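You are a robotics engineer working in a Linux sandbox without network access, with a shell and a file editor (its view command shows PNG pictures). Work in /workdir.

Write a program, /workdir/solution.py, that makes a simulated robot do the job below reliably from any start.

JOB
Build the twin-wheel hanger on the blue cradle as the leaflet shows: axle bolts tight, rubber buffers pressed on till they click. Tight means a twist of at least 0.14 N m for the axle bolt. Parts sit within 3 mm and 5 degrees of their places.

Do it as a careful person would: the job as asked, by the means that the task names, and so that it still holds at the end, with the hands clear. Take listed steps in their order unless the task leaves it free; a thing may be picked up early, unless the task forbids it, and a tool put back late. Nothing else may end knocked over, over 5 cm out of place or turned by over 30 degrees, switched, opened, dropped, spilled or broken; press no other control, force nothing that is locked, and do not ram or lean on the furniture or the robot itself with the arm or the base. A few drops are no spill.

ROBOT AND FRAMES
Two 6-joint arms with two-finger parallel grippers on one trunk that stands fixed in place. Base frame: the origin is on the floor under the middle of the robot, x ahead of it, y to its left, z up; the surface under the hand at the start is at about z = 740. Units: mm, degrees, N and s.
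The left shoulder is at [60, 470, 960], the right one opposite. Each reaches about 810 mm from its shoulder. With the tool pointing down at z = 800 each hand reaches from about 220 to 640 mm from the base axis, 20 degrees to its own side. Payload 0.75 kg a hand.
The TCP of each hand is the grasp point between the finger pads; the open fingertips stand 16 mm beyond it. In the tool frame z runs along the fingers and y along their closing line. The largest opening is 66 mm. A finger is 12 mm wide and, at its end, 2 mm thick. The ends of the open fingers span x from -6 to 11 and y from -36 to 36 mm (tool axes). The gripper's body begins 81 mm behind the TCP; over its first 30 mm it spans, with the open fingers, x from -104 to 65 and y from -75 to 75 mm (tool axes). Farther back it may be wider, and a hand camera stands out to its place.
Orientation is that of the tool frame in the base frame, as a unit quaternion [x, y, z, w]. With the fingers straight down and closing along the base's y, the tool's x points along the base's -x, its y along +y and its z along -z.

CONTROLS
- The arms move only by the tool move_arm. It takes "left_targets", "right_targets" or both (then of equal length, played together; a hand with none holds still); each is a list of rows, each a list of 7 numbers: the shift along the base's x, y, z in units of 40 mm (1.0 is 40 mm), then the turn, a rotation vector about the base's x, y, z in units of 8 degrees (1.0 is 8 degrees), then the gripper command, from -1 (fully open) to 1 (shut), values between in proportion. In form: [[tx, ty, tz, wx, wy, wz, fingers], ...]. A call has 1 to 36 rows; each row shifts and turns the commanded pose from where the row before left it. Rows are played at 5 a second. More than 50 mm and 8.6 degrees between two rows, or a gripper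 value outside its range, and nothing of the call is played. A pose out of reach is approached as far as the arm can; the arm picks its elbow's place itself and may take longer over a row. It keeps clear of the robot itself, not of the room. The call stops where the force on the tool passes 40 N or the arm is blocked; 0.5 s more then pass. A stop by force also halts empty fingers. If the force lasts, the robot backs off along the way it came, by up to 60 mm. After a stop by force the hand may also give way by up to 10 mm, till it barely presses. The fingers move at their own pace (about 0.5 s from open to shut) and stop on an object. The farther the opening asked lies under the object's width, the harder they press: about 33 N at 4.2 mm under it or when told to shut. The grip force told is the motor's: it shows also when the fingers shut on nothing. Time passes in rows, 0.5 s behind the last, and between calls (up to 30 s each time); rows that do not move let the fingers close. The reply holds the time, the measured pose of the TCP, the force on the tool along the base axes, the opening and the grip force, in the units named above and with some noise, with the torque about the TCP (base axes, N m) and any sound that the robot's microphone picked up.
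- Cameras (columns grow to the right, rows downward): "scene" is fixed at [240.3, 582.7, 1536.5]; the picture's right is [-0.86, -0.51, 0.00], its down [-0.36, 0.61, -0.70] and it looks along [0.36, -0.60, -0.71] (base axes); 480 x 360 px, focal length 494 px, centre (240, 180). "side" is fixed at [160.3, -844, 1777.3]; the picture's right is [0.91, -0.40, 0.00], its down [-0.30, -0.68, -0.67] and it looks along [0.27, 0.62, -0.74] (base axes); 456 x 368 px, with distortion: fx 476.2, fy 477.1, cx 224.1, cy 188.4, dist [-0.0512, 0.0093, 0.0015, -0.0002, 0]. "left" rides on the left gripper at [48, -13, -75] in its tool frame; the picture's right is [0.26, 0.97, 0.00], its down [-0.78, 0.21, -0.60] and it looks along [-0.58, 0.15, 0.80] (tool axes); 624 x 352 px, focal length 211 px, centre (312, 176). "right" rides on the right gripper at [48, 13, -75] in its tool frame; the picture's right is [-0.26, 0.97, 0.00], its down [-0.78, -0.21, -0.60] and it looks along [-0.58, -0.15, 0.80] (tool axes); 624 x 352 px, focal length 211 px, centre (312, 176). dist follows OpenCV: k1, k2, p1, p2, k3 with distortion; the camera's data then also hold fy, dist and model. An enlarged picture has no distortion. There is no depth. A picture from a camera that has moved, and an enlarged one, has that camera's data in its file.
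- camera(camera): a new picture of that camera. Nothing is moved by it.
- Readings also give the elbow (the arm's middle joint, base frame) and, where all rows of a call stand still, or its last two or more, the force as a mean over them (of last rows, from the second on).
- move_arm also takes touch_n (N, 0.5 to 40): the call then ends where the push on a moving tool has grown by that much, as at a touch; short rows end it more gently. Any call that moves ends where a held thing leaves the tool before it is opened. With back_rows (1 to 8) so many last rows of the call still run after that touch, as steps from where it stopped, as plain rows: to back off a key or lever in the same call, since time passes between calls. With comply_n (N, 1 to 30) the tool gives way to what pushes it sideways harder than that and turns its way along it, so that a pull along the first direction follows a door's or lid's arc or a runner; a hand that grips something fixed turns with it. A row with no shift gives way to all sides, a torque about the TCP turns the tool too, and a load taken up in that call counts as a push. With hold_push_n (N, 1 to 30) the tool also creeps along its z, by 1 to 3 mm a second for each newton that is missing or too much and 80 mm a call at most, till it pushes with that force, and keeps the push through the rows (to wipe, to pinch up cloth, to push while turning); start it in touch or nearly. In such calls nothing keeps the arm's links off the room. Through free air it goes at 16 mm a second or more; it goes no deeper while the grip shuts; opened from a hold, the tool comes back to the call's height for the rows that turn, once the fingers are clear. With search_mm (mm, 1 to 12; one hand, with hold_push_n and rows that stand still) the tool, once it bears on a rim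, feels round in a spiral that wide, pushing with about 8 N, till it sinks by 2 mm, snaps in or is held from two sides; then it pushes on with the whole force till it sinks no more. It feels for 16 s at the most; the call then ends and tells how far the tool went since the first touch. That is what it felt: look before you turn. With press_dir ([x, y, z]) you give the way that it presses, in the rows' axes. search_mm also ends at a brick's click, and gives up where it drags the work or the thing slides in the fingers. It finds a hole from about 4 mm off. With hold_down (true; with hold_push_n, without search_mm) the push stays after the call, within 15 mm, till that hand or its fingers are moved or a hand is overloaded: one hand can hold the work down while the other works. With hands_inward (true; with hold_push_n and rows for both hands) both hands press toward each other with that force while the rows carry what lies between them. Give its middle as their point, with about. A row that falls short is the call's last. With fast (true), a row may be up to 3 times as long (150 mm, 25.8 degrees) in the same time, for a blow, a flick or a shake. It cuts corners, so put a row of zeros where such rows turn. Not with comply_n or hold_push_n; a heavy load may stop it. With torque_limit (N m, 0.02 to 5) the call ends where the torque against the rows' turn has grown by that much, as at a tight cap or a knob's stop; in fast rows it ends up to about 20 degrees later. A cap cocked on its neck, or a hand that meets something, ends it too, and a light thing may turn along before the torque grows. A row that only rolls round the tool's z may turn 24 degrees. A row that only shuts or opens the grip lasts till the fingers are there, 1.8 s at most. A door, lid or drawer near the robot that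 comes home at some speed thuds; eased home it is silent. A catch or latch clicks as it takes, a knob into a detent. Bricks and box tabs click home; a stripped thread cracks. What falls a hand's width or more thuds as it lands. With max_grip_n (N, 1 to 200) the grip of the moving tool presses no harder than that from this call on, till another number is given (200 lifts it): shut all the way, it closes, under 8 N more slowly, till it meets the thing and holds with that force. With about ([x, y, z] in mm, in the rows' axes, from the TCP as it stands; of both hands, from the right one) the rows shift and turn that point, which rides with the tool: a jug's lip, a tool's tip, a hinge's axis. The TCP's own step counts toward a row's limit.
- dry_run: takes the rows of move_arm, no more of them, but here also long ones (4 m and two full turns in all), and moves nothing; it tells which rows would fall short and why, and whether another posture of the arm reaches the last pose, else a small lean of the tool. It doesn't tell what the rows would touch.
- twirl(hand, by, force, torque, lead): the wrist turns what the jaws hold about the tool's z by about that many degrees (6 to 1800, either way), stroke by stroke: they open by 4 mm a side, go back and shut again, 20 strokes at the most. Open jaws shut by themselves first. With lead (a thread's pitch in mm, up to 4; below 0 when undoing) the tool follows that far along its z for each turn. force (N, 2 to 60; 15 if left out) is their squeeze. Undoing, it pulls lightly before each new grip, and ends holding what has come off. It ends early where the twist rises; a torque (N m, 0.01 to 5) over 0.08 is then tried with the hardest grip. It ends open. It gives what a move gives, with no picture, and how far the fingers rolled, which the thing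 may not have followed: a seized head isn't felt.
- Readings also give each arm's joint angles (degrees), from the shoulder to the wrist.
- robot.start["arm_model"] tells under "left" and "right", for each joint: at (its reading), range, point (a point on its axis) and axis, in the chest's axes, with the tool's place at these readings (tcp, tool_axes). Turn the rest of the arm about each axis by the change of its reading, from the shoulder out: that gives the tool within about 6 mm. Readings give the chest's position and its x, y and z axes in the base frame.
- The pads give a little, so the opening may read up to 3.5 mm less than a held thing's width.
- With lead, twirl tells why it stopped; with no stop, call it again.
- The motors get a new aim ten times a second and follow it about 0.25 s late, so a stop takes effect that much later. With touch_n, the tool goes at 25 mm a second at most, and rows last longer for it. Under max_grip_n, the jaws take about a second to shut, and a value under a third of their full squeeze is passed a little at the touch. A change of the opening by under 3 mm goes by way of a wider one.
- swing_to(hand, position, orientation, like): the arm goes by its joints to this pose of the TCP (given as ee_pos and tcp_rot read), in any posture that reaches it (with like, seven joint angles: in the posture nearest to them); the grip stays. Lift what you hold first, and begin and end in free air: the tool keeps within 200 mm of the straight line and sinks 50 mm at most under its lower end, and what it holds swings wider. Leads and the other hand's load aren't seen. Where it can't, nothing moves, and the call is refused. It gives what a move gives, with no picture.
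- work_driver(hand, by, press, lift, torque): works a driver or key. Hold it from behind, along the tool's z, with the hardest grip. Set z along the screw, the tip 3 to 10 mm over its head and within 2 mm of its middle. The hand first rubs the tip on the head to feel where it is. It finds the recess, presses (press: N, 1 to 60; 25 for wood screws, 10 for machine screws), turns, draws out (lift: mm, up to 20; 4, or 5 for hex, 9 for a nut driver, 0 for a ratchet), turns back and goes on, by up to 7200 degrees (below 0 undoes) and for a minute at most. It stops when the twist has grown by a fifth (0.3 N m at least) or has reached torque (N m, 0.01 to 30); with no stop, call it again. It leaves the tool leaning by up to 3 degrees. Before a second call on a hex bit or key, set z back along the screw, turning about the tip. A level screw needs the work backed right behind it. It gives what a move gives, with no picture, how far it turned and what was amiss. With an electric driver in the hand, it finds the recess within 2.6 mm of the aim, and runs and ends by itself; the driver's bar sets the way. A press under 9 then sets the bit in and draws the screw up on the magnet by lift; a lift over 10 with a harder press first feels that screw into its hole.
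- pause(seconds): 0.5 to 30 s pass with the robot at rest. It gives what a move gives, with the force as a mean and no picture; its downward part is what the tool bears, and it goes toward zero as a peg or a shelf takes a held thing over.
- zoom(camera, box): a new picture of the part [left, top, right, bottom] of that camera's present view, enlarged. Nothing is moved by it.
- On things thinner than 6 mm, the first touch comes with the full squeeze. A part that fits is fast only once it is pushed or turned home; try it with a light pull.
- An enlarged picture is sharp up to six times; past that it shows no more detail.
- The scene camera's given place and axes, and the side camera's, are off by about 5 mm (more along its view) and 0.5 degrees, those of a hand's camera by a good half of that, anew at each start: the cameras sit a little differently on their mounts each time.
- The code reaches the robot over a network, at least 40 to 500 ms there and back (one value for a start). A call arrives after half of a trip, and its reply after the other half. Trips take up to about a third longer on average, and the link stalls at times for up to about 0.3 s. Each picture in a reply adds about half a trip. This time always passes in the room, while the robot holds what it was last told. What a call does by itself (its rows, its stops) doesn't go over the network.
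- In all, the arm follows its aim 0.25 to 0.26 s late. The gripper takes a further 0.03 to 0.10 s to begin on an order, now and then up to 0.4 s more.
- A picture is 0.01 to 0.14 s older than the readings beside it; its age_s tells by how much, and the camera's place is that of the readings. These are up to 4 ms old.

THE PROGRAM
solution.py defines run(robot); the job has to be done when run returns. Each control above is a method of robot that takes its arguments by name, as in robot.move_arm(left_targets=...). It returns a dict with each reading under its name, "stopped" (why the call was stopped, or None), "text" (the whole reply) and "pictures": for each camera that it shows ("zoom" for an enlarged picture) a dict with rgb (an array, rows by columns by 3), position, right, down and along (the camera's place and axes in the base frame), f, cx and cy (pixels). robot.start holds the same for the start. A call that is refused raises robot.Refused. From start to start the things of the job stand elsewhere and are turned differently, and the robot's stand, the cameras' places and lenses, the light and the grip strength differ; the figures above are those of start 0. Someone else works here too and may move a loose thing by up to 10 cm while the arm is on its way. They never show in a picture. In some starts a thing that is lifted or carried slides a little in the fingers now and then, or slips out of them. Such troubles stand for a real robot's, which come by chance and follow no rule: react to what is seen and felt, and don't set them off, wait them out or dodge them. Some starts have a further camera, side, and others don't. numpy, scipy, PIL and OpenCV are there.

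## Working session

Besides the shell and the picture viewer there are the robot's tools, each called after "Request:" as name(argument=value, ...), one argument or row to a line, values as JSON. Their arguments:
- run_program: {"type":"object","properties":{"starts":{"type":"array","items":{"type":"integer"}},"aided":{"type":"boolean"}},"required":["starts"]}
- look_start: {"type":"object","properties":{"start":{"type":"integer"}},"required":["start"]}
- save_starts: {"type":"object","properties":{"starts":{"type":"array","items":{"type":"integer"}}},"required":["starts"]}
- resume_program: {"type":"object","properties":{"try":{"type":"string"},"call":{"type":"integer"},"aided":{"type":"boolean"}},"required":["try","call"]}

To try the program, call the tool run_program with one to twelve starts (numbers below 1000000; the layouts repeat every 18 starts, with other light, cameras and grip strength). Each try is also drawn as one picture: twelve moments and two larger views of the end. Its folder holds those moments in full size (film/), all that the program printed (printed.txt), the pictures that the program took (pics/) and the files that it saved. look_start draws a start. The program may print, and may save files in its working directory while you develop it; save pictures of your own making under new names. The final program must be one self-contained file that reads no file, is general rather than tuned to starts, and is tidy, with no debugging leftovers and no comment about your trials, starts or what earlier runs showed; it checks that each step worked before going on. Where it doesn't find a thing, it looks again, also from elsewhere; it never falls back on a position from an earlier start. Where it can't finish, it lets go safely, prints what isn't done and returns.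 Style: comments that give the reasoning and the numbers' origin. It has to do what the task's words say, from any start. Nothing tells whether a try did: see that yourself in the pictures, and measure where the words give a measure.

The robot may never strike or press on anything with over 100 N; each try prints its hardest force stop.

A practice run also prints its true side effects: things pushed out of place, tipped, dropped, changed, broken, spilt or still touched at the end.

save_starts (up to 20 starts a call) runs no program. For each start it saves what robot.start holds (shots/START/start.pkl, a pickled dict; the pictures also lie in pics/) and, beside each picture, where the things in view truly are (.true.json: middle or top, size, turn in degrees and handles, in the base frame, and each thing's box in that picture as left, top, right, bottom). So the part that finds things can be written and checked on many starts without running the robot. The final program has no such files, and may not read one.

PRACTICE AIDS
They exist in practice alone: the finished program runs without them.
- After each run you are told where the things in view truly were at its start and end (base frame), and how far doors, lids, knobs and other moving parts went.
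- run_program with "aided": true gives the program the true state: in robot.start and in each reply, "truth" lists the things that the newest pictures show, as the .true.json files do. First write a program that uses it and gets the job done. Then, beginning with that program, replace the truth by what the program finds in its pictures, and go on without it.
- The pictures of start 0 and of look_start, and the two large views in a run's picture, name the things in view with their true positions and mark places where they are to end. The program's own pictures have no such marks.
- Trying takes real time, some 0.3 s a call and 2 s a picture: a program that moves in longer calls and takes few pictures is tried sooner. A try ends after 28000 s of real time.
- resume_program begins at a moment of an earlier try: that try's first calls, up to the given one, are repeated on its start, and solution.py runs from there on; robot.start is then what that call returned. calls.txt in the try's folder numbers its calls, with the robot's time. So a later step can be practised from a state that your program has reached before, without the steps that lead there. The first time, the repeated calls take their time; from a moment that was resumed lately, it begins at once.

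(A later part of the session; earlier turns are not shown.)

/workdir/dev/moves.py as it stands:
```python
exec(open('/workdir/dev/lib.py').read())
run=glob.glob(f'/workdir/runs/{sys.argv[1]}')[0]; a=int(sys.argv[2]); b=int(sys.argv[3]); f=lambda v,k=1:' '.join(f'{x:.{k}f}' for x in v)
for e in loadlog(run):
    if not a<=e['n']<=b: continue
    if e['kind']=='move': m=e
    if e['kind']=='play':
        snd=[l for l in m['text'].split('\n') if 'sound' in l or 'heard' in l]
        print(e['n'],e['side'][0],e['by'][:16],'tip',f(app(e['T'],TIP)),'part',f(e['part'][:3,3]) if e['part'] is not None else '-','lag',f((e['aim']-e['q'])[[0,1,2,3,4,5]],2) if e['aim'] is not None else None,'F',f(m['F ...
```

```bash
cd /workdir && python3 dev/show.py '038*302:698:raw' '038*302:700:raw' '038*302:799:raw' '038*302:801:raw' '038*302:830:raw' '038*302:835:raw' c=3; cat dev/show.py; sed -n 1,211p src/f_find.py
```

```text
exec(open('/workdir/dev/lib.py').read())
# usage: show.py run:call[:w] ...   overlay of the last fit that used this picture call
ims=[]; cols=2; scale=1
for a in sys.argv[1:]:
    if a.startswith('c='): cols=int(a[2:]); continue
    if a.startswith('s='): scale=float(a[2:]); continue
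    run,c,*o=a.split(':'); run=glob.glob(f'/workdir/runs/{run}')[0]; c=int(c); L=loadlog(run)
    es=[e for e in L if e['kind']=='fit' and c in e['calls']]
    if not es or 'raw' in o: ims.append(label(picof(run,c).rgb,c)); continue
    e=es[-1]; v=viewof(run,e); p=v.pictures[e['calls'].index(c)]
    B=[mkbody(d) for d in e['bodies']+e['scene']]
    ims.append(label(overlay(v,p,B),c))
sheet(ims,cols,scale=scale)


# ----------------------------------------------------------------------------------------------
# Finding things: patches of the right colour and shape in a map of the bench give first guesses
# ----------------------------------------------------------------------------------------------

CELL = 3.0
GRID = np.stack(np.meshgrid(np.arange(200, 800, CELL), np.arange(-600, 600, CELL), [0.0], indexing='ij'), -1)[:, :, 0]


def ramp(x, zero, one):
    return np.clip((x - zero) / (one - zero), 0, 1)


def bench_map(view, z):
    """The view's tones as if everything lay at this height, and where it shows the bench at all."""
    picture = view.pictures[0]
    return picture.sample(picture.tones, view.project(GRID + z * UP)), view.shows(GRID + z * UP)


def likeness(t, material):
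    """From 0 to 1, how much tones (taken against the bench's grey) look like a material."""
    light, warm, purple = np.moveaxis(t, -1, 0)
    plain = ramp(abs(warm), 0.45, 0.3)
    return dict(blue=ramp(warm, -0.25, -0.5), dark=ramp(light - 2 * purple, -0.15, -0.45) * plain,
                white=ramp(light, 0.15, 0.3) * plain, zinc=ramp(light, -0.05, 0.15) * ramp(abs(warm), 0.3, 0.15),
                wood=ramp(warm, 0.25, 0.4) * ramp(warm, 1.3, 1.05), red=ramp(purple, 0.4, 0.8) * ramp(warm, 0.4, 0.8),
                brass=ramp(purple, -0.2, -0.4) * ramp(warm, 0.15, 0.3))[material]


def footprint(body, yaw):
    """A template: positive where the body shows its main material from above, negative in a band round it."""
    reach, band = (15, 7) if isinstance(body, Part) else (50, 9)
    xy = np.stack(np.meshgrid(*[np.arange(-reach, reach + 1) * CELL] * 2, [0.0], indexing='ij'), -1).reshape(-1, 3)
    eye = 1e5 * UP
    depth, seen = cast([Body('', body.shapes, body.hiding, pose(R=rz(yaw)))], eye, unit(xy - eye))
    inside = (seen == body.shapes[0].material).reshape(2 * reach + 1, -1)
    covered = np.isfinite(depth).reshape(inside.shape).astype(np.uint8)
    around = cv2.dilate(covered, np.ones((band, band))) > covered
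    return np.float32(inside / inside.sum() - around / around.sum())


def open_map(view, z, known):
    """Tones against the bench's grey, and the cells that are in view and not taken by known things."""
    t, seen = bench_map(view, z)
    taken = np.zeros(seen.shape, np.uint8)
    taken[seen] = cast(known, view.p, unit(GRID[seen] + z * UP - view.p))[0] < np.inf
    return t - view.grey, seen & (cv2.dilate(taken, np.ones((3, 3))) == 0)


def apart(found, distance):
    """The best of the scored places, best first, less those that lie near a better one."""
    best = []
    for guess in sorted(found, key=lambda g: -g[0]):
        if all(norm(guess[1] - other[1]) > distance for other in best):
            best.append(guess)
    return best


def votes(view, body, z, known):
    """For each cell 0.5 if it shows the body's main material, -0.5 if it doesn't, and 0 if it is hidden."""
    t, free = open_map(view, z, known)
    return np.float32((likeness(t, list(COLOURS)[body.shapes[0].material]) - 0.5) * free)


def best_places(vote, templates, z, least):
    """Where the templates, one for each yaw, collect the most votes: score (1 at best), place and yaw."""
    scores = np.array([cv2.filter2D(vote, -1, template, borderType=cv2.BORDER_CONSTANT) for template in templates.values()])
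    score = scores.max(0)
    tops = np.argwhere((score == cv2.dilate(score, np.ones((9, 9)))) & (score > least))
    return apart([(score[i, j], GRID[i, j] + z * UP, list(templates)[scores[:, i, j].argmax()]) for i, j in tops], 20)


def matches(view, body, z, yaws, known):
    return best_places(votes(view, body, z, known), {yaw: footprint(body, yaw) for yaw in yaws}, z, 0.35)


def specks(view, known):
    """Steel has no colour of its own. It shows as a speck of light and dark, as big as a bolt, on plain bench."""
    z = BENCH + 8
    t, free = open_map(view, z, known)
    around = cv2.medianBlur(np.uint8(np.clip(128 + 80 * t[..., 0], 0, 255)), 15) / 80 - 1.6
    free &= (abs(t[..., 1]) < 0.4) & (norm(GRID[..., :2] - view.p[:2], axis=-1) < 1.3 * (view.p[2] - z))
    contrast, found = abs(t[..., 0] - around) * free, []
    for level in (0.07, 0.11, 0.17, 0.25):
        mask = cv2.morphologyEx(np.uint8(contrast > level), cv2.MORPH_CLOSE, np.ones((3, 3)))
        mask = cv2.morphologyEx(mask, cv2.MORPH_OPEN, np.ones((2, 2)))
        for contour in cv2.findContours(cv2.dilate(mask, np.ones((3, 3))), cv2.RETR_EXTERNAL, cv2.CHAIN_APPROX_NONE)[0]:
            (j, i), size, _ = cv2.minAreaRect(contour)
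            width, length = (np.sort(size) - 1) * CELL
            speck = cv2.drawContours(np.zeros_like(mask), [contour], 0, 1, -1)
            ring = (cv2.dilate(speck, np.ones((7, 7))) > speck) & free
            if 28 < length < 62 and 9 < width < 38 and ring.any() and -0.6 < np.median(t[ring, 0]) < 0.3:
                alone = 1 - np.sqrt((contrast[ring] ** 2).mean() / (contrast[speck & mask > 0] ** 2).mean())
                found.append((alone * np.exp(-((length - 44) / 14) ** 2 - ((width - 22) / 12) ** 2), GRID[round(i), round(j)] + z * UP, 0))
    return apart([guess for guess in found if guess[0] > 0.15], 25)


def strays(view, known):
    """On the cradle, the frame or the board, a bolt or a washer shows as a patch that lacks their colour."""
    z = BENCH + 22
    t, seen = bench_map(view, z)
    expected = np.full(seen.shape, -1)
    expected[seen] = cast(known, view.p, unit(GRID[seen] + z * UP - view.p))[1]
    odd = seen.copy()
    for name, material in MATERIAL.items():
        near = cv2.dilate(np.uint8(expected == material), np.ones((3, 3))) > 0
        odd &= ~(near & (likeness(t - view.grey, name) > 0.4 if name in ('blue', 'wood', 'dark') else True))
    _, _, boxes, middles = cv2.connectedComponentsWithStats(cv2.morphologyEx(np.uint8(odd), cv2.MORPH_OPEN, np.ones((2, 2))))
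    return [(0.5, GRID[0, 0] + [CELL * (i - 0.5), CELL * (j - 0.5), z], 0)
            for area, (j, i) in zip(boxes[:, 4] * CELL ** 2, middles) if 70 < area < 1200]


def has_colour(view, part, known):
    """Tells if what shows of a part has its colour. The outline is not enough: a bush's flange has that of a washer."""
    def tone(points):
        return np.median(picture.sample(picture.tones, view.project(points, picture)[None])[0] - view.grey, axis=0)

    picture, steps = view.pictures[-1], np.linspace(-part.radius, part.radius, 21)
    X = part.middle + np.array(list(product(steps, steps, [0]))) @ turn_onto(UP, view.p - part.middle).T
    rays, uv = unit(X - view.p), view.project(X, picture)
    depth, material = cast([part], view.p, rays)
    seen = picture.shows(uv) & (material == part.shapes[0].material) & (depth < cast([b for b in known if b is not part], view.p, rays)[0] + 2)
    if seen.sum() < 10 or part.name == 'bolt':      # steel mirrors any colour
        return True
    light, warm, purple = tone(X[seen])
    if part.name == 'bush' and light + view.grey[0] > np.log(235):      # glare leaves only a trace of yellow
        return purple + max(view.grey[2], 0) < -0.08
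    if part.name == 'buffer' and angle(view.p - part.middle, part.T[:3, 2]) < 65:       # a dark middle is the hole in its other end
        middle, ring = (tone(app(part.T, circle(part.height * UP, radius, 1)[0]))[0] for radius in (1.5, 5.7))
        return purple > 0.4 and ring - middle < 0.25
    mirrors = part.name == 'washer' and angle(part.T[:3, 2], UP) > 15       # what stands beside it
    return dict(bush=purple < -0.25, buffer=purple > 0.4).get(part.name, abs(purple) < 0.2 and (abs(warm) < 0.33 or mirrors))


def match_bolt(view, place, known):
    """The poses of a bolt that lies on the bench near a place that look most like the picture, each with its correlation.

    A bolt's outline is faint against the bench, but its shading is steady: bright steel is the lighter, the
    higher the ray points that it mirrors. That is drawn for each heading and slid over the picture. A match
    counts for less where the bench round it is not plain, as at the leaflet's edge."""
    bolt, picture, step, half = Part('bolt'), view.pictures[-1], 0.8, 38
    X = place + np.stack(np.meshgrid(*[np.arange(-70, 71) * step] * 2, [0.0]), -1)[:, :, 0] @ turn_onto(UP, view.p - place).T
    rays, uv = unit(X - view.p), view.project(X, picture)
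    t = picture.sample(cv2.GaussianBlur(picture.tones, (0, 0), 0.4 * step * picture.f / norm(view.p - place)), uv) - view.grey

    def grown(mask, mm):
        return cv2.distanceTransform(np.uint8(~mask), cv2.DIST_L2, 3) * step <= mm

    def detail(image, valid):
        blurred = [cv2.GaussianBlur(np.float32(x), (0, 0), 4 / step) for x in (image * valid, valid)]
        return np.float32(np.clip(image - blurred[0] / (blurred[1] + 1e-3), -0.4, 0.4) * valid)

    others = np.isfinite(cast(known, view.p, rays.reshape(-1, 3))[0]).reshape(uv.shape[:2])
    plain = picture.shows(uv) & ~grown(others, 1.5) & ~grown(abs(t[..., 1]) > 0.45, 1)
    seen, rough = detail(t[..., 0], plain), np.hypot(*np.gradient(t[..., 0])) ** 2 * plain * ~grown(~plain, 1)
    found, middle = [], rays[70 - half:71 + half, 70 - half:71 + half]
    for yaw in range(0, 360, 10):
        bolt.T = pose([*place[:2], BENCH]) @ bolt.resting(80, yaw)
        depth = cast([bolt], view.p, middle.reshape(-1, 3))[0].reshape(middle.shape[:2])
        own = np.isfinite(depth)
        normals = unit(np.cross(*np.gradient(middle * np.where(own, depth, depth[own].max())[..., None], axis=(0, 1))))
        mirrored = middle[..., 2] - 2 * (middle * normals).sum(-1) * normals[..., 2]
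        drawn = np.where(own, 0.28 * mirrored - 0.2 + 0.6 * np.maximum(mirrored, 0) ** 4, -0.15 * grown(own, 2.5))
        window = np.float32(grown(own, 9))
        drawn = detail(cv2.GaussianBlur(drawn, (0, 0), 0.6), np.ones_like(own))
        slide = lambda image, template: cv2.matchTemplate(image, template, cv2.TM_CCORR)
        score = slide(seen, drawn) / np.sqrt((slide(seen ** 2, window) + 1) * (drawn ** 2).sum())
        i, j = np.unravel_index(score.argmax(), score.shape)
        ray, there = rays[i + half, j + half], np.s_[i:i + 2 * half + 1, j:j + 2 * half + 1]
        inside, around = (rough[there][mask].sum() / (plain[there][mask].sum() + 1) for mask in (own, grown(own, 16) & ~grown(own, 5)))
        clutter = np.clip(np.sqrt(around / (inside + 1e-6)), 0.15, 0.7) - 0.15
        found.append((score[i, j] - 0.6 * clutter, pose(view.p + ray * (place[2] - view.p[2]) / ray[2] - place) @ bolt.T))
    tops = [this for i, this in enumerate(found) if this[0] >= max(found[i - 1][0], found[(i + 1) % len(found)][0], 0.15)]
    return sorted(tops, key=lambda top: -top[0])[:4]


def match_outline(view, part, places, reach, known):
    """Poses of a part within reach of some places, leaning any way, each with how much of its outline lies on
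    edges that the known things don't explain.

    The outline is drawn for each tilt against the line of sight, turned in steps and slid over the picture."""
    picture, step = copy(view.pictures[-1]), 0.8
    picture.blocked = picture.blocked.copy()
    distance = np.mean([norm(view.p - place) for place in places])
    for u, v in np.vstack([Edges(view, picture, body, known, 2).uv for body in known]).astype(int).tolist():
        cv2.circle(picture.blocked, (u, v), round(1.2 * picture.f / distance) + 1, 1, -1)
    slide, margin = int(reach / step), int(part.radius * 1.4 / step)
    steps = np.arange(-slide - margin, slide + margin + 1) * step
    planes = [pose(place, turn_onto(UP, view.p - place)) for place in places]
    smooth = cv2.GaussianBlur(picture.tones * np.float32([1, 0.5, 0.5]), (0, 0), 0.4 * step * picture.f / distance)
    edges = []      # for each place and each of eight directions, how clear an edge runs that way
    for plane in planes:
        uv = view.project(app(plane, np.stack(np.meshgrid(steps, steps, [0.0]), -1)[:, :, 0]), picture)
        dy, dx = np.gradient(picture.sample(smooth, uv), axis=(0, 1))
        across = np.array([abs(dy * np.cos(a) - dx * np.sin(a)).max(-1) for a in np.arange(8) * np.pi / 8])
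        clear = across ** 2 / (across ** 2 + 0.04 ** 2) * (across / (across.max(0) + 1e-6)) ** 6 * picture.shows(uv)
        clear = [cv2.dilate(np.float32(c), np.ones((3, 3))) for c in clear]
        edges.append([c - 0.5 * cv2.GaussianBlur(c, (0, 0), 5 / step) for c in clear])      # clutter has edges everywhere
    edges, found, eye, n = np.int16(200 * np.array(edges)), [], distance * UP, 2 * slide + 1
    for tilt, spin in product(range(0, 70, 11) if part.name in ('wheel', 'washer') else range(0, 181, 15), (0, 30) if part.name == 'bolt' else [0]):
        drawn = Body('', part.shapes, part.hiding, pose(R=ry(tilt) @ rz(spin)) @ pose(-part.centre))
        X, D, _ = drawn.outline(eye, 3)
        seen = cast([drawn], eye, unit(X - eye))[0] > norm(X - eye, axis=1) - 1
        X, runs = X[seen] * distance / (distance - X[seen, 2:]), np.degrees(np.arctan2(D[seen, 1], D[seen, 0]))
        for turn in np.linspace(0, 360, max(round(2.4 * part.radius * np.sin(tilt * RAD)), 1), endpoint=False):
            cells = np.clip(np.rint(X @ rz(turn)[:2].T / step).astype(int) + margin, 0, 2 * margin)
            score = sum(edges[:, way, i:i + n, j:j + n] for (j, i), way in zip(cells, np.rint((runs + turn) / 22.5).astype(int) % 8))
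            k, i, j = np.unravel_index(score.argmax(), score.shape)
            found.append((score.max() / 200 / (len(X) + 10), planes[k] @ pose([(j - slide) * step, (i - slide) * step, 0], rz(turn)) @ drawn.T))
    return sorted(found, key=lambda pair: -pair[0])[:120]
```

View /workdir/dev/m.png

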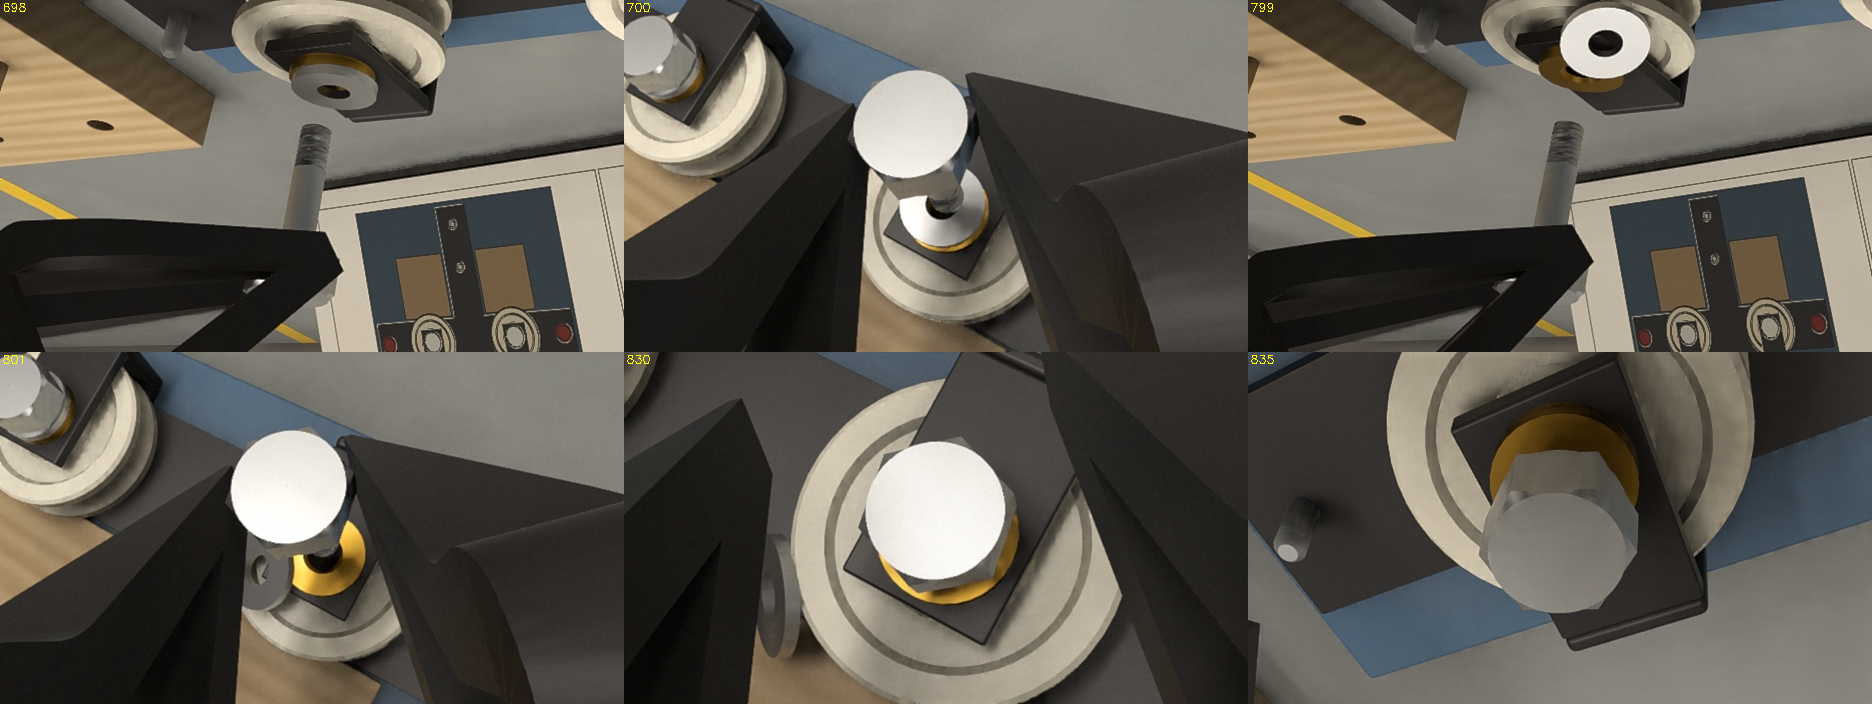

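```bash
cd /workdir && python3 dev/moves.py '038*302' 700 790 | cut -c1-220; cat src/e_arm.py
```

```text
701 r nudge<take_aim tip 532.8 101.0 829.3 part 527.0 96.8 797.7 lag 0.42 -0.96 -0.45 -1.20 -0.76 0.89 F -3 -5 -0 Mz -0.07 w 20.7 
702 r nudge<take_aim tip 532.4 102.3 826.3 part 526.7 98.1 794.6 lag 0.42 -0.82 -0.64 -1.46 -0.62 1.09 F -3 -4 2 Mz -0.01 w 20.7 
703 r nudge<settle tip 532.2 102.8 824.2 part 526.6 98.5 792.5 lag 0.33 -0.91 -0.41 -1.35 -0.63 0.97 F -2 -4 1 Mz 0.02 w 20.7 
704 r nudge<settle tip 533.8 102.6 826.0 part 528.7 98.1 794.3 lag 0.33 -0.78 -0.65 0.20 -0.10 -0.01 F 0 -1 -0 Mz 0.03 w 20.7 
705 r nudge<settle tip 530.7 102.3 820.1 part 525.0 97.7 788.5 lag 0.22 -1.02 -0.38 -0.67 -0.74 0.43 F -2 -4 2 Mz 0.01 w 20.7 
706 r nudge<settle tip 531.2 103.4 822.2 part 525.6 98.8 790.6 lag 0.16 -1.08 -0.43 -1.20 -0.83 1.00 F -2 -5 0 Mz 0.0 w 20.7 
707 r nudge<lower tip 532.3 105.1 824.8 part 527.1 100.9 793.1 lag -0.31 -0.92 -0.48 -0.86 -0.43 1.06 F -1 -1 0 Mz -0.02 w 20.7 
708 r nudge<lower tip 534.4 103.0 824.4 part 529.2 98.8 792.7 lag -0.19 -0.82 -0.72 -0.27 0.36 0.24 F -1 0 0 Mz 0.0 w 20.7 
709 r nudge<lower tip 534.4 101.1 821.5 part 528.5 97.0 789.9 lag -0.09 -0.91 -0.38 -1.35 -0.20 1.46 F -3 -4 2 Mz 0.02 w 20.7 
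710 r nudge<lower tip 535.6 102.0 821.8 part 530.0 97.7 790.2 lag -0.10 -1.09 0.19 -0.95 -0.91 0.67 F -1 -3 1 Mz -0.04 w 20.7 
711 r nudge<lower tip 536.3 102.6 821.8 part 530.9 98.6 790.1 lag 0.47 -1.11 0.00 0.13 0.26 -0.12 F 1 1 3 Mz -0.05 w 20.7 
712 r nudge<lower tip 535.8 102.3 821.7 part 530.4 98.1 790.0 lag 0.67 -1.06 0.03 0.37 0.56 -0.08 F 2 1 5 Mz 0.07 w 20.7 
713 r nudge<lower tip 535.3 102.3 821.8 part 529.8 98.1 790.1 lag 0.85 -1.04 0.09 0.35 0.82 0.04 F 4 2 5 Mz -0.01 w 20.7 
714 r nudge<lower tip 534.3 101.6 821.3 part 528.6 97.1 789.7 lag 1.04 -1.00 0.34 -0.97 0.42 1.29 F 2 -0 6 Mz 0.02 w 20.7 
715 r nudge<lower tip 534.1 102.1 821.4 part 528.7 97.6 789.8 lag 1.03 -0.93 0.03 0.17 0.40 0.25 F 2 1 5 Mz -0.03 w 20.7 
716 r nudge<lower tip 534.0 102.0 821.3 part 528.5 97.6 789.7 lag 1.08 -0.89 -0.04 0.64 0.27 -0.01 F 2 1 6 Mz 0.01 w 20.7 
717 r nudge<lower tip 533.8 101.9 821.6 part 528.3 97.6 790.0 lag 1.21 -0.73 -0.05 0.39 0.19 0.03 F 1 -1 5 Mz 0.05 w 20.7 
718 r nudge<lower tip 520.0 110.9 819.4 part 514.4 106.2 787.8 lag -0.03 -0.59 -0.29 0.40 -0.26 -0.30 F -0 1 0 Mz -0.01 w 20.7 
719 r nudge<lower tip 519.9 110.7 817.1 part 514.2 106.1 785.5 lag -1.18 -0.58 -0.49 -0.27 -0.19 0.09 F -2 -2 3 Mz -0.01 w 20.7 
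720 r nudge<lower tip 521.9 111.0 818.3 part 516.5 106.6 786.6 lag -1.23 -0.53 -0.52 0.85 -0.04 -1.21 F -1 1 2 Mz 0.03 w 20.7 
721 r nudge<lower tip 520.7 110.9 816.9 part 515.2 106.2 785.3 lag -1.30 -0.47 -0.52 -0.45 0.35 -0.05 F -3 -1 3 Mz 0.05 w 20.7 
722 r nudge<lower tip 520.6 110.9 816.8 part 515.0 106.1 785.2 lag -1.32 -0.44 -0.28 -1.10 -0.34 0.56 F -3 -2 3 Mz -0.02 w 20.7 
723 r nudge<lower tip 521.7 111.4 817.0 part 516.5 106.8 785.3 lag -1.28 -0.40 -0.47 -0.17 0.12 -0.02 F -2 1 2 Mz -0.01 w 20.7 
724 r nudge<lower tip 521.5 111.4 816.7 part 516.2 106.9 785.0 lag -1.29 -0.31 -0.53 -0.35 0.40 0.21 F -1 1 2 Mz 0.03 w 20.7 
725 r nudge<lower tip 521.2 111.2 816.0 part 515.9 106.6 784.4 lag -1.31 -0.31 -0.43 -0.86 0.66 0.39 F -1 3 4 Mz 0.05 w 20.7 
726 r nudge<lower tip 521.3 111.2 816.0 part 516.0 106.6 784.4 lag -1.37 -0.23 -0.41 -0.48 0.38 0.05 F -2 1 4 Mz 0.05 w 20.7 
727 r nudge<lower tip 521.2 111.1 816.1 part 515.9 106.6 784.4 lag -1.38 -0.21 -0.45 -0.46 0.40 0.06 F -2 2 4 Mz 0.07 w 20.7 
728 r nudge<lower tip 521.2 111.2 816.0 part 515.9 106.5 784.4 lag -1.36 -0.19 -0.46 -0.64 0.41 0.36 F -2 2 4 Mz 0.05 w 20.7 
729 r nudge<lower tip 521.2 111.3 816.0 part 515.9 106.6 784.4 lag -1.35 -0.20 -0.42 -0.84 0.41 0.79 F -2 1 5 Mz 0.04 w 20.7 
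730 r nudge<lower tip 521.4 111.0 816.0 part 515.9 106.7 784.4 lag -1.37 -0.23 -0.35 -0.61 0.29 -0.07 F -3 2 2 Mz 0.07 w 20.7 
731 r nudge<lower tip 521.4 110.8 815.8 part 515.9 106.4 784.2 lag -1.39 -0.24 -0.35 -0.64 0.82 -0.18 F -2 3 6 Mz 0.02 w 20.7 
732 r follow<insert tip 529.2 102.8 827.9 part 524.1 98.7 796.1 lag -0.34 -2.77 0.16 -0.66 -0.54 0.83 F 3 5 -1 Mz -0.03 w 20.7 
733 r nudge<take_aim tip 530.3 102.2 828.3 part 525.1 98.3 796.5 lag -0.57 -2.81 0.26 -0.29 -0.86 0.21 F 2 4 -2 Mz 0.02 w 20.7 
734 r nudge<take_aim tip 532.3 100.5 828.6 part 527.2 96.6 796.9 lag -0.55 -2.71 0.29 -0.12 -0.95 0.28 F 2 4 -2 Mz -0.04 w 20.7 
735 r nudge<settle tip 532.9 100.3 827.5 part 527.5 96.8 795.7 lag -0.36 -2.75 0.48 -0.96 -0.77 0.77 F 2 4 -3 Mz -0.01 w 20.7 
736 r nudge<settle tip 531.4 99.6 823.8 part 525.9 96.2 792.1 lag -0.35 -2.64 -0.21 -0.16 -0.16 0.13 F 3 5 -4 Mz -0.02 w 20.7 
737 r nudge<settle tip 531.6 99.1 823.6 part 526.1 95.7 791.8 lag -0.34 -2.61 -0.27 -0.67 -0.55 0.57 F 1 2 -2 Mz -0.01 w 20.7 
738 r nudge<settle tip 532.3 100.0 824.9 part 526.9 96.7 793.1 lag -0.38 -2.67 -0.09 -0.58 -0.84 0.80 F 1 2 -2 Mz 0.0 w 20.7 
739 r nudge<lower tip 532.0 100.5 822.7 part 526.6 97.3 790.9 lag -0.35 -1.11 -0.20 -0.55 -0.63 0.56 F -3 -4 1 Mz -0.03 w 20.7 
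740 r nudge<lower tip 532.5 101.1 823.4 part 527.2 98.0 791.5 lag -0.43 -1.10 -0.02 -0.16 -0.81 0.25 F 1 -1 0 Mz 0.02 w 20.7 
741 r nudge<lower tip 533.0 101.0 823.8 part 527.7 97.9 791.9 lag -0.36 -1.02 0.06 -0.70 -0.77 0.72 F -0 -0 -0 Mz -0.03 w 20.7 
742 r nudge<lower tip 533.5 100.6 823.3 part 528.3 97.7 791.4 lag -0.32 -1.00 -0.10 0.37 -0.37 -0.29 F 1 1 0 Mz -0.06 w 20.7 
743 r nudge<lower tip 532.9 99.9 820.4 part 527.8 96.5 788.6 lag -0.32 -1.11 -0.05 0.27 -0.45 -0.66 F 1 1 0 Mz 0.03 w 20.7 
744 r nudge<lower tip 531.7 100.9 819.4 part 526.5 97.9 787.6 lag -0.28 -0.96 -0.39 -0.21 0.02 0.38 F 0 0 0 Mz -0.01 w 20.7 
745 r nudge<lower tip 531.6 98.5 816.5 part 526.1 95.3 784.7 lag -0.21 -0.89 -0.64 -1.04 -0.06 0.52 F -2 -2 1 Mz 0.01 w 20.7 
746 r nudge<lower tip 532.0 99.1 817.7 part 526.6 96.0 785.9 lag -0.26 -0.78 -0.58 -0.28 -0.49 -0.09 F -1 0 2 Mz -0.01 w 20.7 
747 r nudge<lower tip 531.8 100.0 817.7 part 526.7 96.6 785.9 lag -0.24 -0.73 -0.50 -0.79 -0.39 0.29 F -2 -2 2 Mz -0.02 w 20.7 
748 r nudge<lower tip 532.8 99.9 819.1 part 527.9 96.8 787.2 lag -0.24 -0.58 -0.67 1.32 -0.09 -1.26 F 0 1 0 Mz -0.03 w 20.7 
749 r nudge<lower tip 532.4 99.9 819.0 part 527.5 96.5 787.1 lag 0.33 -0.59 -0.43 0.46 0.16 -0.13 F 0 -0 4 Mz 0.01 w 20.7 
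750 r nudge<lower tip 532.4 99.8 819.0 part 527.5 96.6 787.1 lag 0.38 -0.59 -0.48 1.47 0.27 -1.30 F 2 1 2 Mz 0.02 w 20.7 
751 r nudge<lower tip 532.0 100.1 818.6 part 527.0 96.7 786.8 lag 0.49 -0.68 -0.09 0.08 -0.03 0.23 F 2 -1 6 Mz -0.01 w 20.7 
752 r nudge<lower tip 532.0 100.1 818.7 part 527.1 96.7 786.8 lag 0.54 -0.67 -0.13 0.79 0.07 -0.54 F 2 2 3 Mz -0.02 w 20.7 
753 r nudge<lower tip 532.0 100.2 818.6 part 527.2 96.8 786.8 lag 0.58 -0.69 -0.13 1.59 0.16 -1.23 F 2 2 5 Mz -0.02 w 20.7 
754 r nudge<lower tip 531.9 100.2 818.6 part 527.0 96.9 786.8 lag 0.72 -0.65 -0.17 1.55 0.42 -1.24 F 2 1 5 Mz 0.0 w 20.7 
755 r follow<insert tip 533.6 100.0 832.5 part 528.6 96.3 800.7 lag 0.31 -0.76 -1.15 0.27 -0.05 -0.65 F -2 -4 1 Mz 0.04 w 20.7 
756 r nudge<take_aim tip 531.6 101.9 828.4 part 526.5 98.0 796.6 lag 0.24 -0.83 -0.89 -0.19 -0.46 0.07 F -3 -5 0 Mz -0.04 w 20.7 
757 r nudge<take_aim tip 531.5 101.9 826.2 part 526.6 97.9 794.5 lag 0.25 -0.64 -1.13 -0.29 -0.11 -0.14 F -2 -3 1 Mz 0.02 w 20.7 
758 r nudge<settle tip 531.4 101.7 822.9 part 526.4 97.4 791.1 lag 0.24 -0.68 -1.20 -0.39 -0.09 -0.13 F -2 -4 0 Mz -0.02 w 20.7 
759 r nudge<settle tip 531.4 101.7 822.8 part 526.4 97.4 791.0 lag 0.24 -0.68 -1.35 -0.47 -0.03 -0.28 F -2 -4 2 Mz -0.03 w 20.7 
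760 r nudge<settle tip 531.7 102.4 824.9 part 527.2 97.9 793.1 lag 0.09 -0.67 -1.26 0.59 -0.27 -0.90 F -2 -4 0 Mz 0.01 w 20.7 
761 r nudge<lower tip 531.1 103.2 825.1 part 526.4 98.9 793.3 lag 0.09 -0.57 -1.26 -0.09 -0.10 -0.00 F -1 -3 -1 Mz -0.05 w 20.7 
762 r nudge<lower tip 532.1 102.4 823.3 part 527.5 98.0 791.5 lag 0.08 -0.74 -1.17 0.71 0.03 -0.97 F -2 -4 0 Mz 0.02 w 20.7 
763 r nudge<lower tip 531.9 102.6 823.2 part 527.3 98.2 791.4 lag 0.08 -0.69 -1.05 0.22 -0.03 -0.45 F -2 -2 0 Mz -0.02 w 20.7 
764 r nudge<lower tip 531.4 102.9 822.9 part 526.7 98.5 791.1 lag 0.08 -0.61 -1.03 -0.39 0.01 0.04 F -1 -3 0 Mz 0.0 w 20.7 
765 r nudge<lower tip 532.5 101.2 818.9 part 527.6 96.5 787.2 lag 0.11 -1.07 -0.37 -0.96 -0.76 0.25 F -3 -4 2 Mz 0.01 w 20.7 
766 r nudge<lower tip 532.7 103.6 821.3 part 528.0 99.3 789.5 lag 0.09 -0.96 -0.34 -0.46 -0.53 0.73 F -1 -1 0 Mz 0.0 w 20.7 
767 r nudge<lower tip 532.9 103.5 821.2 part 528.2 99.2 789.4 lag 0.17 -0.86 -0.50 -0.26 0.22 0.45 F -2 -2 1 Mz 0.03 w 20.7 
768 r nudge<lower tip 533.1 102.3 820.4 part 528.4 97.9 788.6 lag 0.22 -0.79 -0.52 -0.08 0.23 0.21 F -1 -2 1 Mz 0.02 w 20.7 
769 r nudge<lower tip 532.6 101.4 818.7 part 527.6 97.0 787.0 lag 0.30 -0.73 -0.56 -0.55 0.07 0.41 F -1 -2 3 Mz 0.0 w 20.7 
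770 r nudge<lower tip 532.6 101.4 818.7 part 527.6 97.0 787.0 lag 0.35 -0.63 -0.62 -0.65 -0.16 0.60 F 0 0 2 Mz 0.02 w 20.7 
771 r nudge<lower tip 532.1 102.2 819.1 part 527.3 97.8 787.4 lag 0.37 -0.54 -0.60 -0.99 -0.14 1.09 F 2 -0 1 Mz -0.01 w 20.7 
772 r nudge<lower tip 532.0 102.3 818.9 part 527.2 97.9 787.1 lag 0.24 -0.56 -0.72 0.35 0.02 -0.36 F -0 -1 5 Mz 0.03 w 20.7 
773 r nudge<lower tip 531.7 102.3 818.9 part 526.9 98.0 787.1 lag 0.18 -0.57 -0.68 0.50 -0.09 -0.49 F -1 -3 3 Mz 0.03 w 20.7 
774 r nudge<lower tip 531.9 102.8 818.9 part 527.0 98.4 787.1 lag 0.21 -0.71 -0.33 -0.25 -0.22 0.03 F -3 -4 2 Mz 0.04 w 20.7 
775 r nudge<lower tip 532.0 102.9 818.9 part 527.1 98.5 787.1 lag 0.21 -0.76 -0.25 -0.34 -0.12 0.11 F -1 -3 2 Mz -0.02 w 20.7 
776 r nudge<lower tip 532.0 102.9 818.9 part 527.1 98.5 787.1 lag 0.22 -0.76 -0.25 -0.31 0.07 0.11 F -1 -2 3 Mz 0.01 w 20.7 
777 r nudge<lower tip 531.6 102.4 818.8 part 526.6 97.8 787.1 lag 0.12 -0.77 0.14 -0.38 -0.43 0.25 F -2 -4 3 Mz 0.01 w 20.7 
778 r nudge<lower tip 531.5 102.5 818.8 part 526.5 97.9 787.1 lag 0.11 -0.67 0.16 -0.37 -0.66 0.86 F -0 -2 4 Mz -0.01 w 20.7 
779 r nudge<lower tip 531.2 103.6 818.8 part 526.0 99.6 787.1 lag 0.19 -0.57 0.02 -0.80 -0.07 0.85 F -0 -2 4 Mz -0.03 w 20.7 
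780 r nudge<lower tip 531.2 103.6 818.8 part 526.3 99.3 787.0 lag 0.07 -0.53 -0.06 0.31 0.53 0.15 F 2 4 5 Mz -0.02 w 20.7 
781 r nudge<lower tip 530.4 103.2 818.8 part 525.6 98.9 787.0 lag -0.04 -0.26 -0.52 1.15 1.09 -0.78 F 3 2 6 Mz 0.01 w 20.7 
782 r nudge<lower tip 530.0 102.5 818.1 part 525.0 98.2 786.4 lag -0.10 -0.26 -0.49 0.88 0.90 -0.90 F -0 0 7 Mz 0.06 w 20.7 
783 r nudge<lower tip 530.1 102.4 818.1 part 525.0 98.1 786.3 lag -0.65 -0.20 -0.44 0.80 0.41 -0.64 F -1 -0 7 Mz 0.02 w 20.7 
784 r nudge<lower tip 530.3 102.4 818.1 part 525.1 98.2 786.3 lag -0.77 -0.12 -0.52 0.89 0.25 -0.94 F -2 -1 6 Mz 0.01 w 20.7 
785 r nudge<lower tip 530.6 102.7 818.4 part 525.5 98.3 786.7 lag -0.78 -0.05 -0.49 0.20 0.26 -0.41 F -3 -2 6 Mz 0.0 w 20.7 
786 r nudge<lower tip 531.5 101.9 818.6 part 526.6 97.5 786.8 lag -0.75 -0.05 -0.49 0.57 0.62 -0.60 F -2 0 4 Mz 0.08 w 20.7 
788 l set_fingers<let_ tip 343.6 242.6 841.9 part - lag -0.05 -0.98 -0.84 -0.79 -0.05 0.86 F 0 -1 -1 Mz 0.0 w 66.0 
789 l follow<travel tip 319.1 468.7 987.0 part - lag 0.50 -0.96 -0.78 0.02 0.18 -0.19 F 0 -0 -2 Mz -0.04 w 66.0 


# ----------------------------------------------------------------------------------------------
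# The arms
# ----------------------------------------------------------------------------------------------

# Links as in robot.start["arm_model"]. The upper arm has a kink of 59.55 mm.
UPPER_ARM, KINK, FOREARM, HAND = np.hypot(300, 59.55), np.degrees(np.arctan2(59.55, 300)), 300.0, 199.75
# The joints' ranges less a margin for their lag; the wrist keeps clear of its singular, straight pose.
LOWEST, HIGHEST = np.array([-150, -80, 26, -165, 12, -170]), np.array([150, 68.5, 165, 165, 121, 170])
SOFTNESS = np.array([0.3, 0.21, 0.16, 0.7, 0.58, 5.5])      # degrees for each N m, from pressing on the bench
WIND_UP = np.array([1.2, 1.8, 1.2, 1.5, 1.5, 2.5])          # a tool that is stuck is pushed by no more: some 6 to 10 N
MOST_LAG = np.array([0.7, 1.1, 1.4, 0.7, 0.8, 1.1])         # a steady lag beyond this comes from a touch, not from the joints
FULLY_OPEN = 66.0


def chain(q):
    """A point on each joint's axis, the axes and the tool's pose, all from the shoulder."""
    waist = rz(q[0])
    forearm = waist @ ry(q[1] + q[2])
    rolled = forearm @ rz(q[3])
    R = rolled @ ry(q[4]) @ rz(q[5])
    elbow = UPPER_ARM * (waist @ ry(q[1] + KINK))[:, 2]
    wrist = elbow + FOREARM * forearm[:, 2]
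    return (np.array([0 * UP, 0 * UP, elbow, wrist, wrist, wrist]),
            np.array([UP, waist[:, 1], waist[:, 1], forearm[:, 2], rolled[:, 1], R[:, 2]]), pose(wrist + HAND * R[:, 2], R))


def jacobian(q, point=(0, 0, 0)):
    """The shift (mm) of a point in the tool's frame and the tool's turn, for each degree of each joint."""
    points, axes, T = chain(q)
    return np.r_[np.cross(axes, app(T, point) - points).T * RAD, axes.T]


def joints_for(T):
    """The elbow-up joint angles for a tool pose given from the shoulder; out of reach the arm is straight."""
    wrist = T[:3, 3] - HAND * T[:3, 2]
    d, slope = norm(wrist), angle(UP, wrist)
    a, b = (np.degrees(np.arccos(np.clip((m * m + d * d - n * n) / (2 * m * d), -1, 1)))
            for m, n in ((UPPER_ARM, FOREARM), (FOREARM, UPPER_ARM)))
    M = (rz(heading(wrist)) @ ry(slope + b)).T @ T[:3, :3]
    return np.array([heading(wrist), slope - a - KINK, a + b + KINK, heading(M[:, 2]), angle(UP, M[:, 2]), heading([-M[2, 0], M[2, 1]])])


def tool_axes(azimuth, lean):
    """Fingers down, closing level, their tips swung by lean toward the azimuth; the camera is behind them."""
    return rz(azimuth) @ ry(180 - lean)


def pose_error(wanted, actual, point=(0, 0, 0)):
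    return np.r_[app(wanted, point) - app(actual, point), rotvec(wanted[:3, :3] @ actual[:3, :3].T)]


class Trouble(Exception):
    """Something did not go as planned; the step may be tried again."""


class Arm:
    """One arm, moved by true poses.

    Two errors lie between a command and the truth. The joints lag behind their aims by their sag and by a
    band of friction: both are learnt from the readings (lag) and added to each command. The readings are
    off by joint offsets, which the hand's camera measures (offsets, shift), and by a small rest that holds
    only near the last picture (local)."""

    def __init__(self, robot, side):
        self.robot, self.side = robot, side
        self.shoulder = np.round(robot.start['chest position']) + [60, 470 * SIDES[side], 0]
        self.offsets, self.shift, self.local = np.zeros(6), np.zeros(3), np.eye(4)
        # All places are counted from the cradle, so the shift and the waist also take up the error of its first guess.
        askew = np.r_[1, np.zeros(5), np.cross(UP, self.shoulder - [500, 0, 0]) * RAD]
        self.model_doubt = np.diag([0.7, 0.6, 0.6, 2, 1.2, 2.5, 15, 15, 2]) ** 2 + 1.5 ** 2 * np.outer(askew, askew)
        self.reset_lag()
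        self.way, self.opening, self.load = np.zeros(6), FULLY_OPEN, 0.0
        self.part = self.in_hand = self.source = self.aim = self.grey = None
        self.troubles, self.clicked = 0, False
        self.take(robot.start)
        self.mount = inv(self.read) @ Picture(robot.start['pictures'][side]).read

    # ---- readings and the model ----

    def take(self, reply):
        self.read = pose(reply[self.side + '_ee_pos'], Rotation.from_quat(reply[self.side + '_tcp_rot']).as_matrix())
        self.q = joints_for(pose(-self.shoulder) @ self.read)
        self.width, self.squeeze = reply[self.side + '_gripper_width'], reply[self.side + '_finger_force']
        self.twist = reply[self.side + '_moment'][2]
        self.clicked |= any(line.startswith('heard') and ('snap' in line or 'click' in line) for line in reply['text'].splitlines())
        self.carry_along()

    def carry_along(self):
        if self.part:
            self.part.T = self.T @ self.in_hand

    def model(self, q):
        return pose(self.shoulder + self.shift) @ chain(q + self.offsets)[2]

    @property
    def T(self):
        return self.local @ self.model(self.q)

    def links(self, q):
        """Points along the middle of the forearm and of the hand."""
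        points, _, T = chain(q)
        return self.shoulder + self.shift + np.vstack([np.linspace(points[2], points[3], 10), np.linspace(points[3], T[:3, 3], 8)])

    def joints(self, T):
        return joints_for(pose(-self.shoulder - self.shift) @ inv(self.local) @ T) - self.offsets

    def sag(self, q, push=0.0):
        """How far the aims must lie from the joints to bear the arm and its load, and to push down (N)."""
        points, axes, T = chain(q)
        elbow, wrist = points[2], points[3]
        # Weights in N with their places and the number of joints that bear them.
        weights = ((6.0, elbow * 2 / 3, 2), (5.6, (elbow + wrist) / 2, 3), (7.5, app(T, [-20, 0, -100]), 6),
                   (self.load - push, app(T, [0, 0, 10]), 6))
        return SOFTNESS * sum(w / 1000 * (np.cross(p - points, UP) * axes).sum(1) * (np.arange(6) < n) for w, p, n in weights)

    def aim_for(self, q, push=0.0):
        return q + self.sag(q, push) + self.lag[:6] + self.way * self.lag[6:]

    def reset_lag(self):
        """Each joint's steady lag and half the width of its band (degrees), as they are on average."""
        self.lag = np.r_[np.zeros(6), 0.22, 0.85, 0.36, 0.12, 0.05, 0.3]
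        self.lag_doubt = np.diag(np.r_[0.1, 0.4, 0.4, 0.3, 0.3, 0.3, 0.08, 0.12, 0.12, 0.06, 0.04, 0.08]) ** 2

    def learn_lag(self, travelled):
        """A Kalman step on the joints that were at an edge of their band. Aims jitter by 0.7 mm and 0.25 degrees."""
        self.lag_doubt[:6, :6] += np.diag([0.3, 1, 1, 1, 1, 1]) * 0.2 ** 2 * min(0.02 + travelled / 150, 1)
        use = (abs(self.way) == 1) | (np.arange(6) >= 3)
        to_joints = np.linalg.inv(jacobian(self.q))
        noise = to_joints @ np.diag([0.7] * 3 + [0.25] * 3) ** 2 @ to_joints.T + 0.07 ** 2 * np.eye(6)
        H = np.c_[np.eye(6), np.diag(self.way)][use]
        gain = self.lag_doubt @ H.T @ np.linalg.inv(H @ self.lag_doubt @ H.T + noise[use][:, use])
        self.lag += gain @ np.clip(self.aim - self.aim_for(self.q), -1, 1)[use]
        self.lag[:6] = np.clip(self.lag[:6], -MOST_LAG, MOST_LAG)
        self.lag_doubt -= gain @ H @ self.lag_doubt

    # ---- commands ----

    def swing(self, q):
        """Goes to these joints by an absolute command; rows are relative, so this tells where the aim is."""
        aim = np.clip(q, LOWEST - 3, HIGHEST + 1) + self.sag(q) + self.lag[:6]
        T = pose(self.shoulder) @ chain(aim)[2]
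        like = np.insert(aim * ([-1, 1, 1, -1, 1, -1] if self.side == 'left' else 1), 2, 0)
        self.take(self.robot.swing_to(hand=self.side, position=T[:3, 3].tolist(), like=like.tolist(),
                                      orientation=Rotation.from_matrix(T[:3, :3]).as_quat().tolist()))
        self.aim, self.way = aim, np.zeros(6)

    def play(self, aims, **options):
        """Plays a row for each aim (more if it is too long for one)."""
        poses, rows = [chain(u)[2] for u in [self.aim, *aims]], []
        for a, b in zip(poses, poses[1:]):
            step = pose_error(b, a)
            n = int(max(norm(step[:3]) / 48, norm(step[3:]) / 8.4)) + 1
            rows += [[*(step[:3] / n / 40).tolist(), *(step[3:] / n / 8).tolist(), float(1 - 2 * self.opening / FULLY_OPEN)]] * n
        self.aim = aims[-1]
        for i in range(0, len(rows), 36):
            reply = self.robot.move_arm(**{self.side + '_targets': rows[i:i + 36]}, **options)
            self.take(reply)
            if reply['stopped']:
                raise Trouble(f"the {self.side} arm was {reply['stopped']}")

    def aims_along(self, path, push=0.0):
        """Aims that take the joints along a path; each is put at the edge of its band that it moves toward."""
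        aims, rest = [], self.q.copy()
        for q in path:
            moving = abs(q - rest) > 0.08
            self.way, rest = np.where(moving, np.sign(q - rest), self.way), np.where(moving, q, rest)
            aims.append(self.aim_for(q, push))
        return aims

    def follow(self, path, speed=40.0, opening=None, fingers_first=False, push=None):
        """Along a path of joint angles at up to speed mm a row, easing out so that nothing overshoots.
        With a push (N, downward) the tool is in touch with something; otherwise it has to arrive."""
        path = np.array([self.q, *path])
        if abs(np.diff(path, axis=0)).max() > 90:
            raise Trouble(f'the {self.side} wrist would have to turn over on its way')
        poses = [chain(q)[2] for q in path]
        steps = [pose_error(b, a) for a, b in zip(poses, poses[1:])]
        length = np.cumsum([0] + [max(norm(s[:3]), 5 * norm(s[3:]), 4.5 * abs(d).max(), 1e-6) for s, d in zip(steps, np.diff(path, axis=0))])
        marks, step = [length[-1]], min(speed, 5.0)
        while marks[0] > 1.3 * step:
            marks.insert(0, marks[0] - step)
            step = min(speed, 2.5 * step)
        self.opening = self.opening if opening is None else opening
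        aims = self.aims_along(np.array([np.interp(marks, length, joint) for joint in path.T]).T, push or 0)
        self.play([self.aim] * fingers_first + aims + aims[-1:] * int(length[-1] > 40))
        if push is None:
            short = pose_error(chain(path[-1])[2], chain(self.q)[2])
            if norm(short[:3]) > 18 or norm(short[3:]) > 5:     # three times what the joints' friction explains
                self.reset_lag()
                raise Trouble(f'the {self.side} arm did not get where it was sent')
            self.learn_lag(length[-1])

    def line(self, goal, start=None):
        """Joint angles along the straight way to a pose."""
        start = self.T if start is None else start
        step = pose_error(goal, start)
        n = int(max(norm(step[:3]) / 10, norm(step[3:]) / 4)) + 1
        return [self.joints(pose(start[:3, 3] + step[:3] * s, rot(step[3:] * s) @ start[:3, :3])) for s in np.arange(1, n + 1) / n]

    def nudge(self, goal, point, planned=np.zeros(6)):
        """One small step that brings a point of the tool toward its goal; gives the shift that was commanded.

        Each mm of command adds jitter, so the step is kept close to the planned one, and a joint doesn't turn
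        back across its band for a small gain: the others make up for it, at the price of up to 1.5 degrees."""
        error = pose_error(goal, self.T, point)
        scale = np.array([0.2, 0.2, 0.4] + [1.5 if norm(error[3:]) < 1.5 else 0.12] * 3)
        moving = np.array([100, 30, 30, 60, 80, 8])
        turning_back = np.array([60, 150, 100, 0, 0, 8]) * (planned * self.way >= -abs(planned[:3]).max() / 4)      # unless it is planned to
        A, error, options = jacobian(self.q, point) / scale[:, None], error / scale, []
        for free in product((True, False), repeat=4):
            free = np.r_[free[:3], True, True, free[3]]
            B = A * free
            step = np.linalg.solve(B.T @ B + np.diag(moving), B.T @ error + moving * planned * free)
            options.append((((B @ step - error) ** 2 + moving * (step - planned) ** 2 + turning_back * (step * self.way < 0)).sum(), step))
        step = min(options, key=lambda option: option[0])[1]
        way = np.where(abs(step) > [0, 0, 0, 0.05, 0.03, 0], np.sign(step), self.way)
        aim, self.way = self.aim + (way - self.way) * self.lag[6:], way
        lead = aim - self.aim_for(self.q)
        step = np.clip(step, np.minimum(-WIND_UP - lead, 0), np.maximum(WIND_UP - lead, 0))
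        self.play([aim + step])
        return jacobian(self.q, point)[:3] @ step

    def settle(self, goal, point, within=0.5, tries=4):
        for _ in range(tries):
            error = pose_error(goal, self.T, point)
            if norm(error[:2]) < within and abs(error[2]) < 1.2 and norm(error[3:]) < 2:
                break
            self.nudge(goal, point)

    def lower(self, goal, point, step=1.5, give=8.0, guided=-np.inf, patience=0, way=None):
        """Takes a point of the tool straight down to its goal, and tells how high over that it ends.

        The arm is soft, so a touch shows as a command that runs ahead of the tool: give (mm) of that, 2 to 3 N,
        ends it. With patience it first feels round for a hole in so many steps of a spiral. Under the height
        guided, the hole leads the way and nothing is corrected sideways. A way gives the pose for each height."""
        ahead, felt, way = 0.0, 0, way or partial(raised, goal)
        for _ in range(80 + patience):
            error = pose_error(goal, self.T, point)[:3]
            height, touching = -error[2], ahead > give
            if height < 0.4 or (touching and (felt >= patience or height < guided)):
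                break
            felt += touching
            aside = -error * [1, 1, 0] if height < guided else 0.06 * felt * rz(35 * felt)[:, 0]
            down = 0 if touching else min(step, max(height / 2, 0.6))
            commanded = self.nudge(pose(aside) @ way(height - down), point, self.joints(way(height - down)) - self.joints(way(height)))
            sunk = height + pose_error(goal, self.T, point)[2]
            ahead = max(ahead + max(-commanded[2], down / 3) - sunk, 0)      # a wound-up arm takes no more steps, but is stuck too
        return -pose_error(goal, self.T, point)[2]

    def relax(self):
        """Puts each aim in the middle of its band: the arm stays where it is and presses on nothing."""
        self.way = np.zeros(6)
        self.play([self.aim_for(self.q)])

    def set_fingers(self, opening, **options):
        self.opening = min(opening, FULLY_OPEN)
        self.play([self.aim] * 2, **options)

    # ---- the hand's camera ----

    def look(self, *spots):
        """A picture, and an enlarged one of each spot (centre, radius)."""
        view = View(Picture(self.robot.camera(camera=self.side)['pictures'][self.side]), self.T @ self.mount)
        view.q, view.grey, view.fingers = self.q, self.grey, make_fingers(self.width, inv(self.mount))
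        view.mask_fingers(view.pictures[0])
        for centre, radius in spots:
            self.enlarge(view, centre, radius)
        return view

    def enlarge(self, view, centre, radius):
        wide = view.pictures[0]
        depth = max(app(inv(view.T), centre)[2], 20)
        half = wide.size / 2 * np.clip(2.3 * radius * wide.f / depth / wide.size[1], 1 / 6, 0.8)     # sharp up to six times
        middle = np.clip(view.project(centre), half, wide.size - half)
        reply = self.robot.zoom(camera=self.side, box=np.r_[middle - half, middle + half].tolist())
        view.pictures.append(Picture(reply['pictures']['zoom']))
        view.mask_fingers(view.pictures[-1])

    def enlarged(self, view, centre, radius):
        """A copy of a view, with the wide picture and a new enlarged one."""
        close = copy(view)
        close.pictures = view.pictures[:1]
        self.enlarge(close, centre, radius)
        return close

    def find_mount(self, view):
        """The camera sits some mm off its given place on the hand: the fingers in its pictures tell where."""
        self.enlarge(view, app(self.T, [0, 0, 8]), 48)
        fingers, seen = make_fingers(self.width, np.eye(4)), View(view.pictures[0], self.mount.copy())
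        seen.pictures = view.pictures
        for finger in fingers:
            finger.held = True
        found = fit(seen, fingers, [Freedom(seen, [3, 3, 3, 0.25, 0.25, 0.25])])
        if min(share for share, _ in found.values()) < 0.5:
            raise Trouble(f'the {self.side} fingers are not to be made out')
        self.mount, view.T, view.fingers = seen.T, self.T @ seen.T, make_fingers(self.width, inv(seen.T))
        for picture in view.pictures:
            view.mask_fingers(picture)

    def sighting_jacobian(self, q):
        return np.c_[jacobian(q + self.offsets, self.mount[:3, 3]), np.eye(6, 3)]

    def camera_doubt(self, q):
        """How far the camera may be off the model: by its own doubt, and by 1 mm and 0.3 degrees that it can't explain."""
        H = self.sighting_jacobian(q)
        return H @ self.model_doubt @ H.T + np.diag([1.0] * 3 + [0.3] * 3) ** 2

    def believe(self, view, doubt):
        """A Kalman step on the model; and from here on the tool is taken to be where this fitted view puts it."""
        H = self.sighting_jacobian(view.q)
        before = self.camera_doubt(view.q)
        gain = self.model_doubt @ H.T @ np.linalg.inv(before)
        step = gain @ pose_error(view.T, self.model(view.q) @ self.mount)
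        self.offsets, self.shift = self.offsets + step[:6], self.shift + step[6:]
        self.model_doubt = self.model_doubt - gain @ (before - doubt) @ gain.T
        self.local = view.T @ inv(self.mount) @ inv(self.model(view.q))
        self.carry_along()
```

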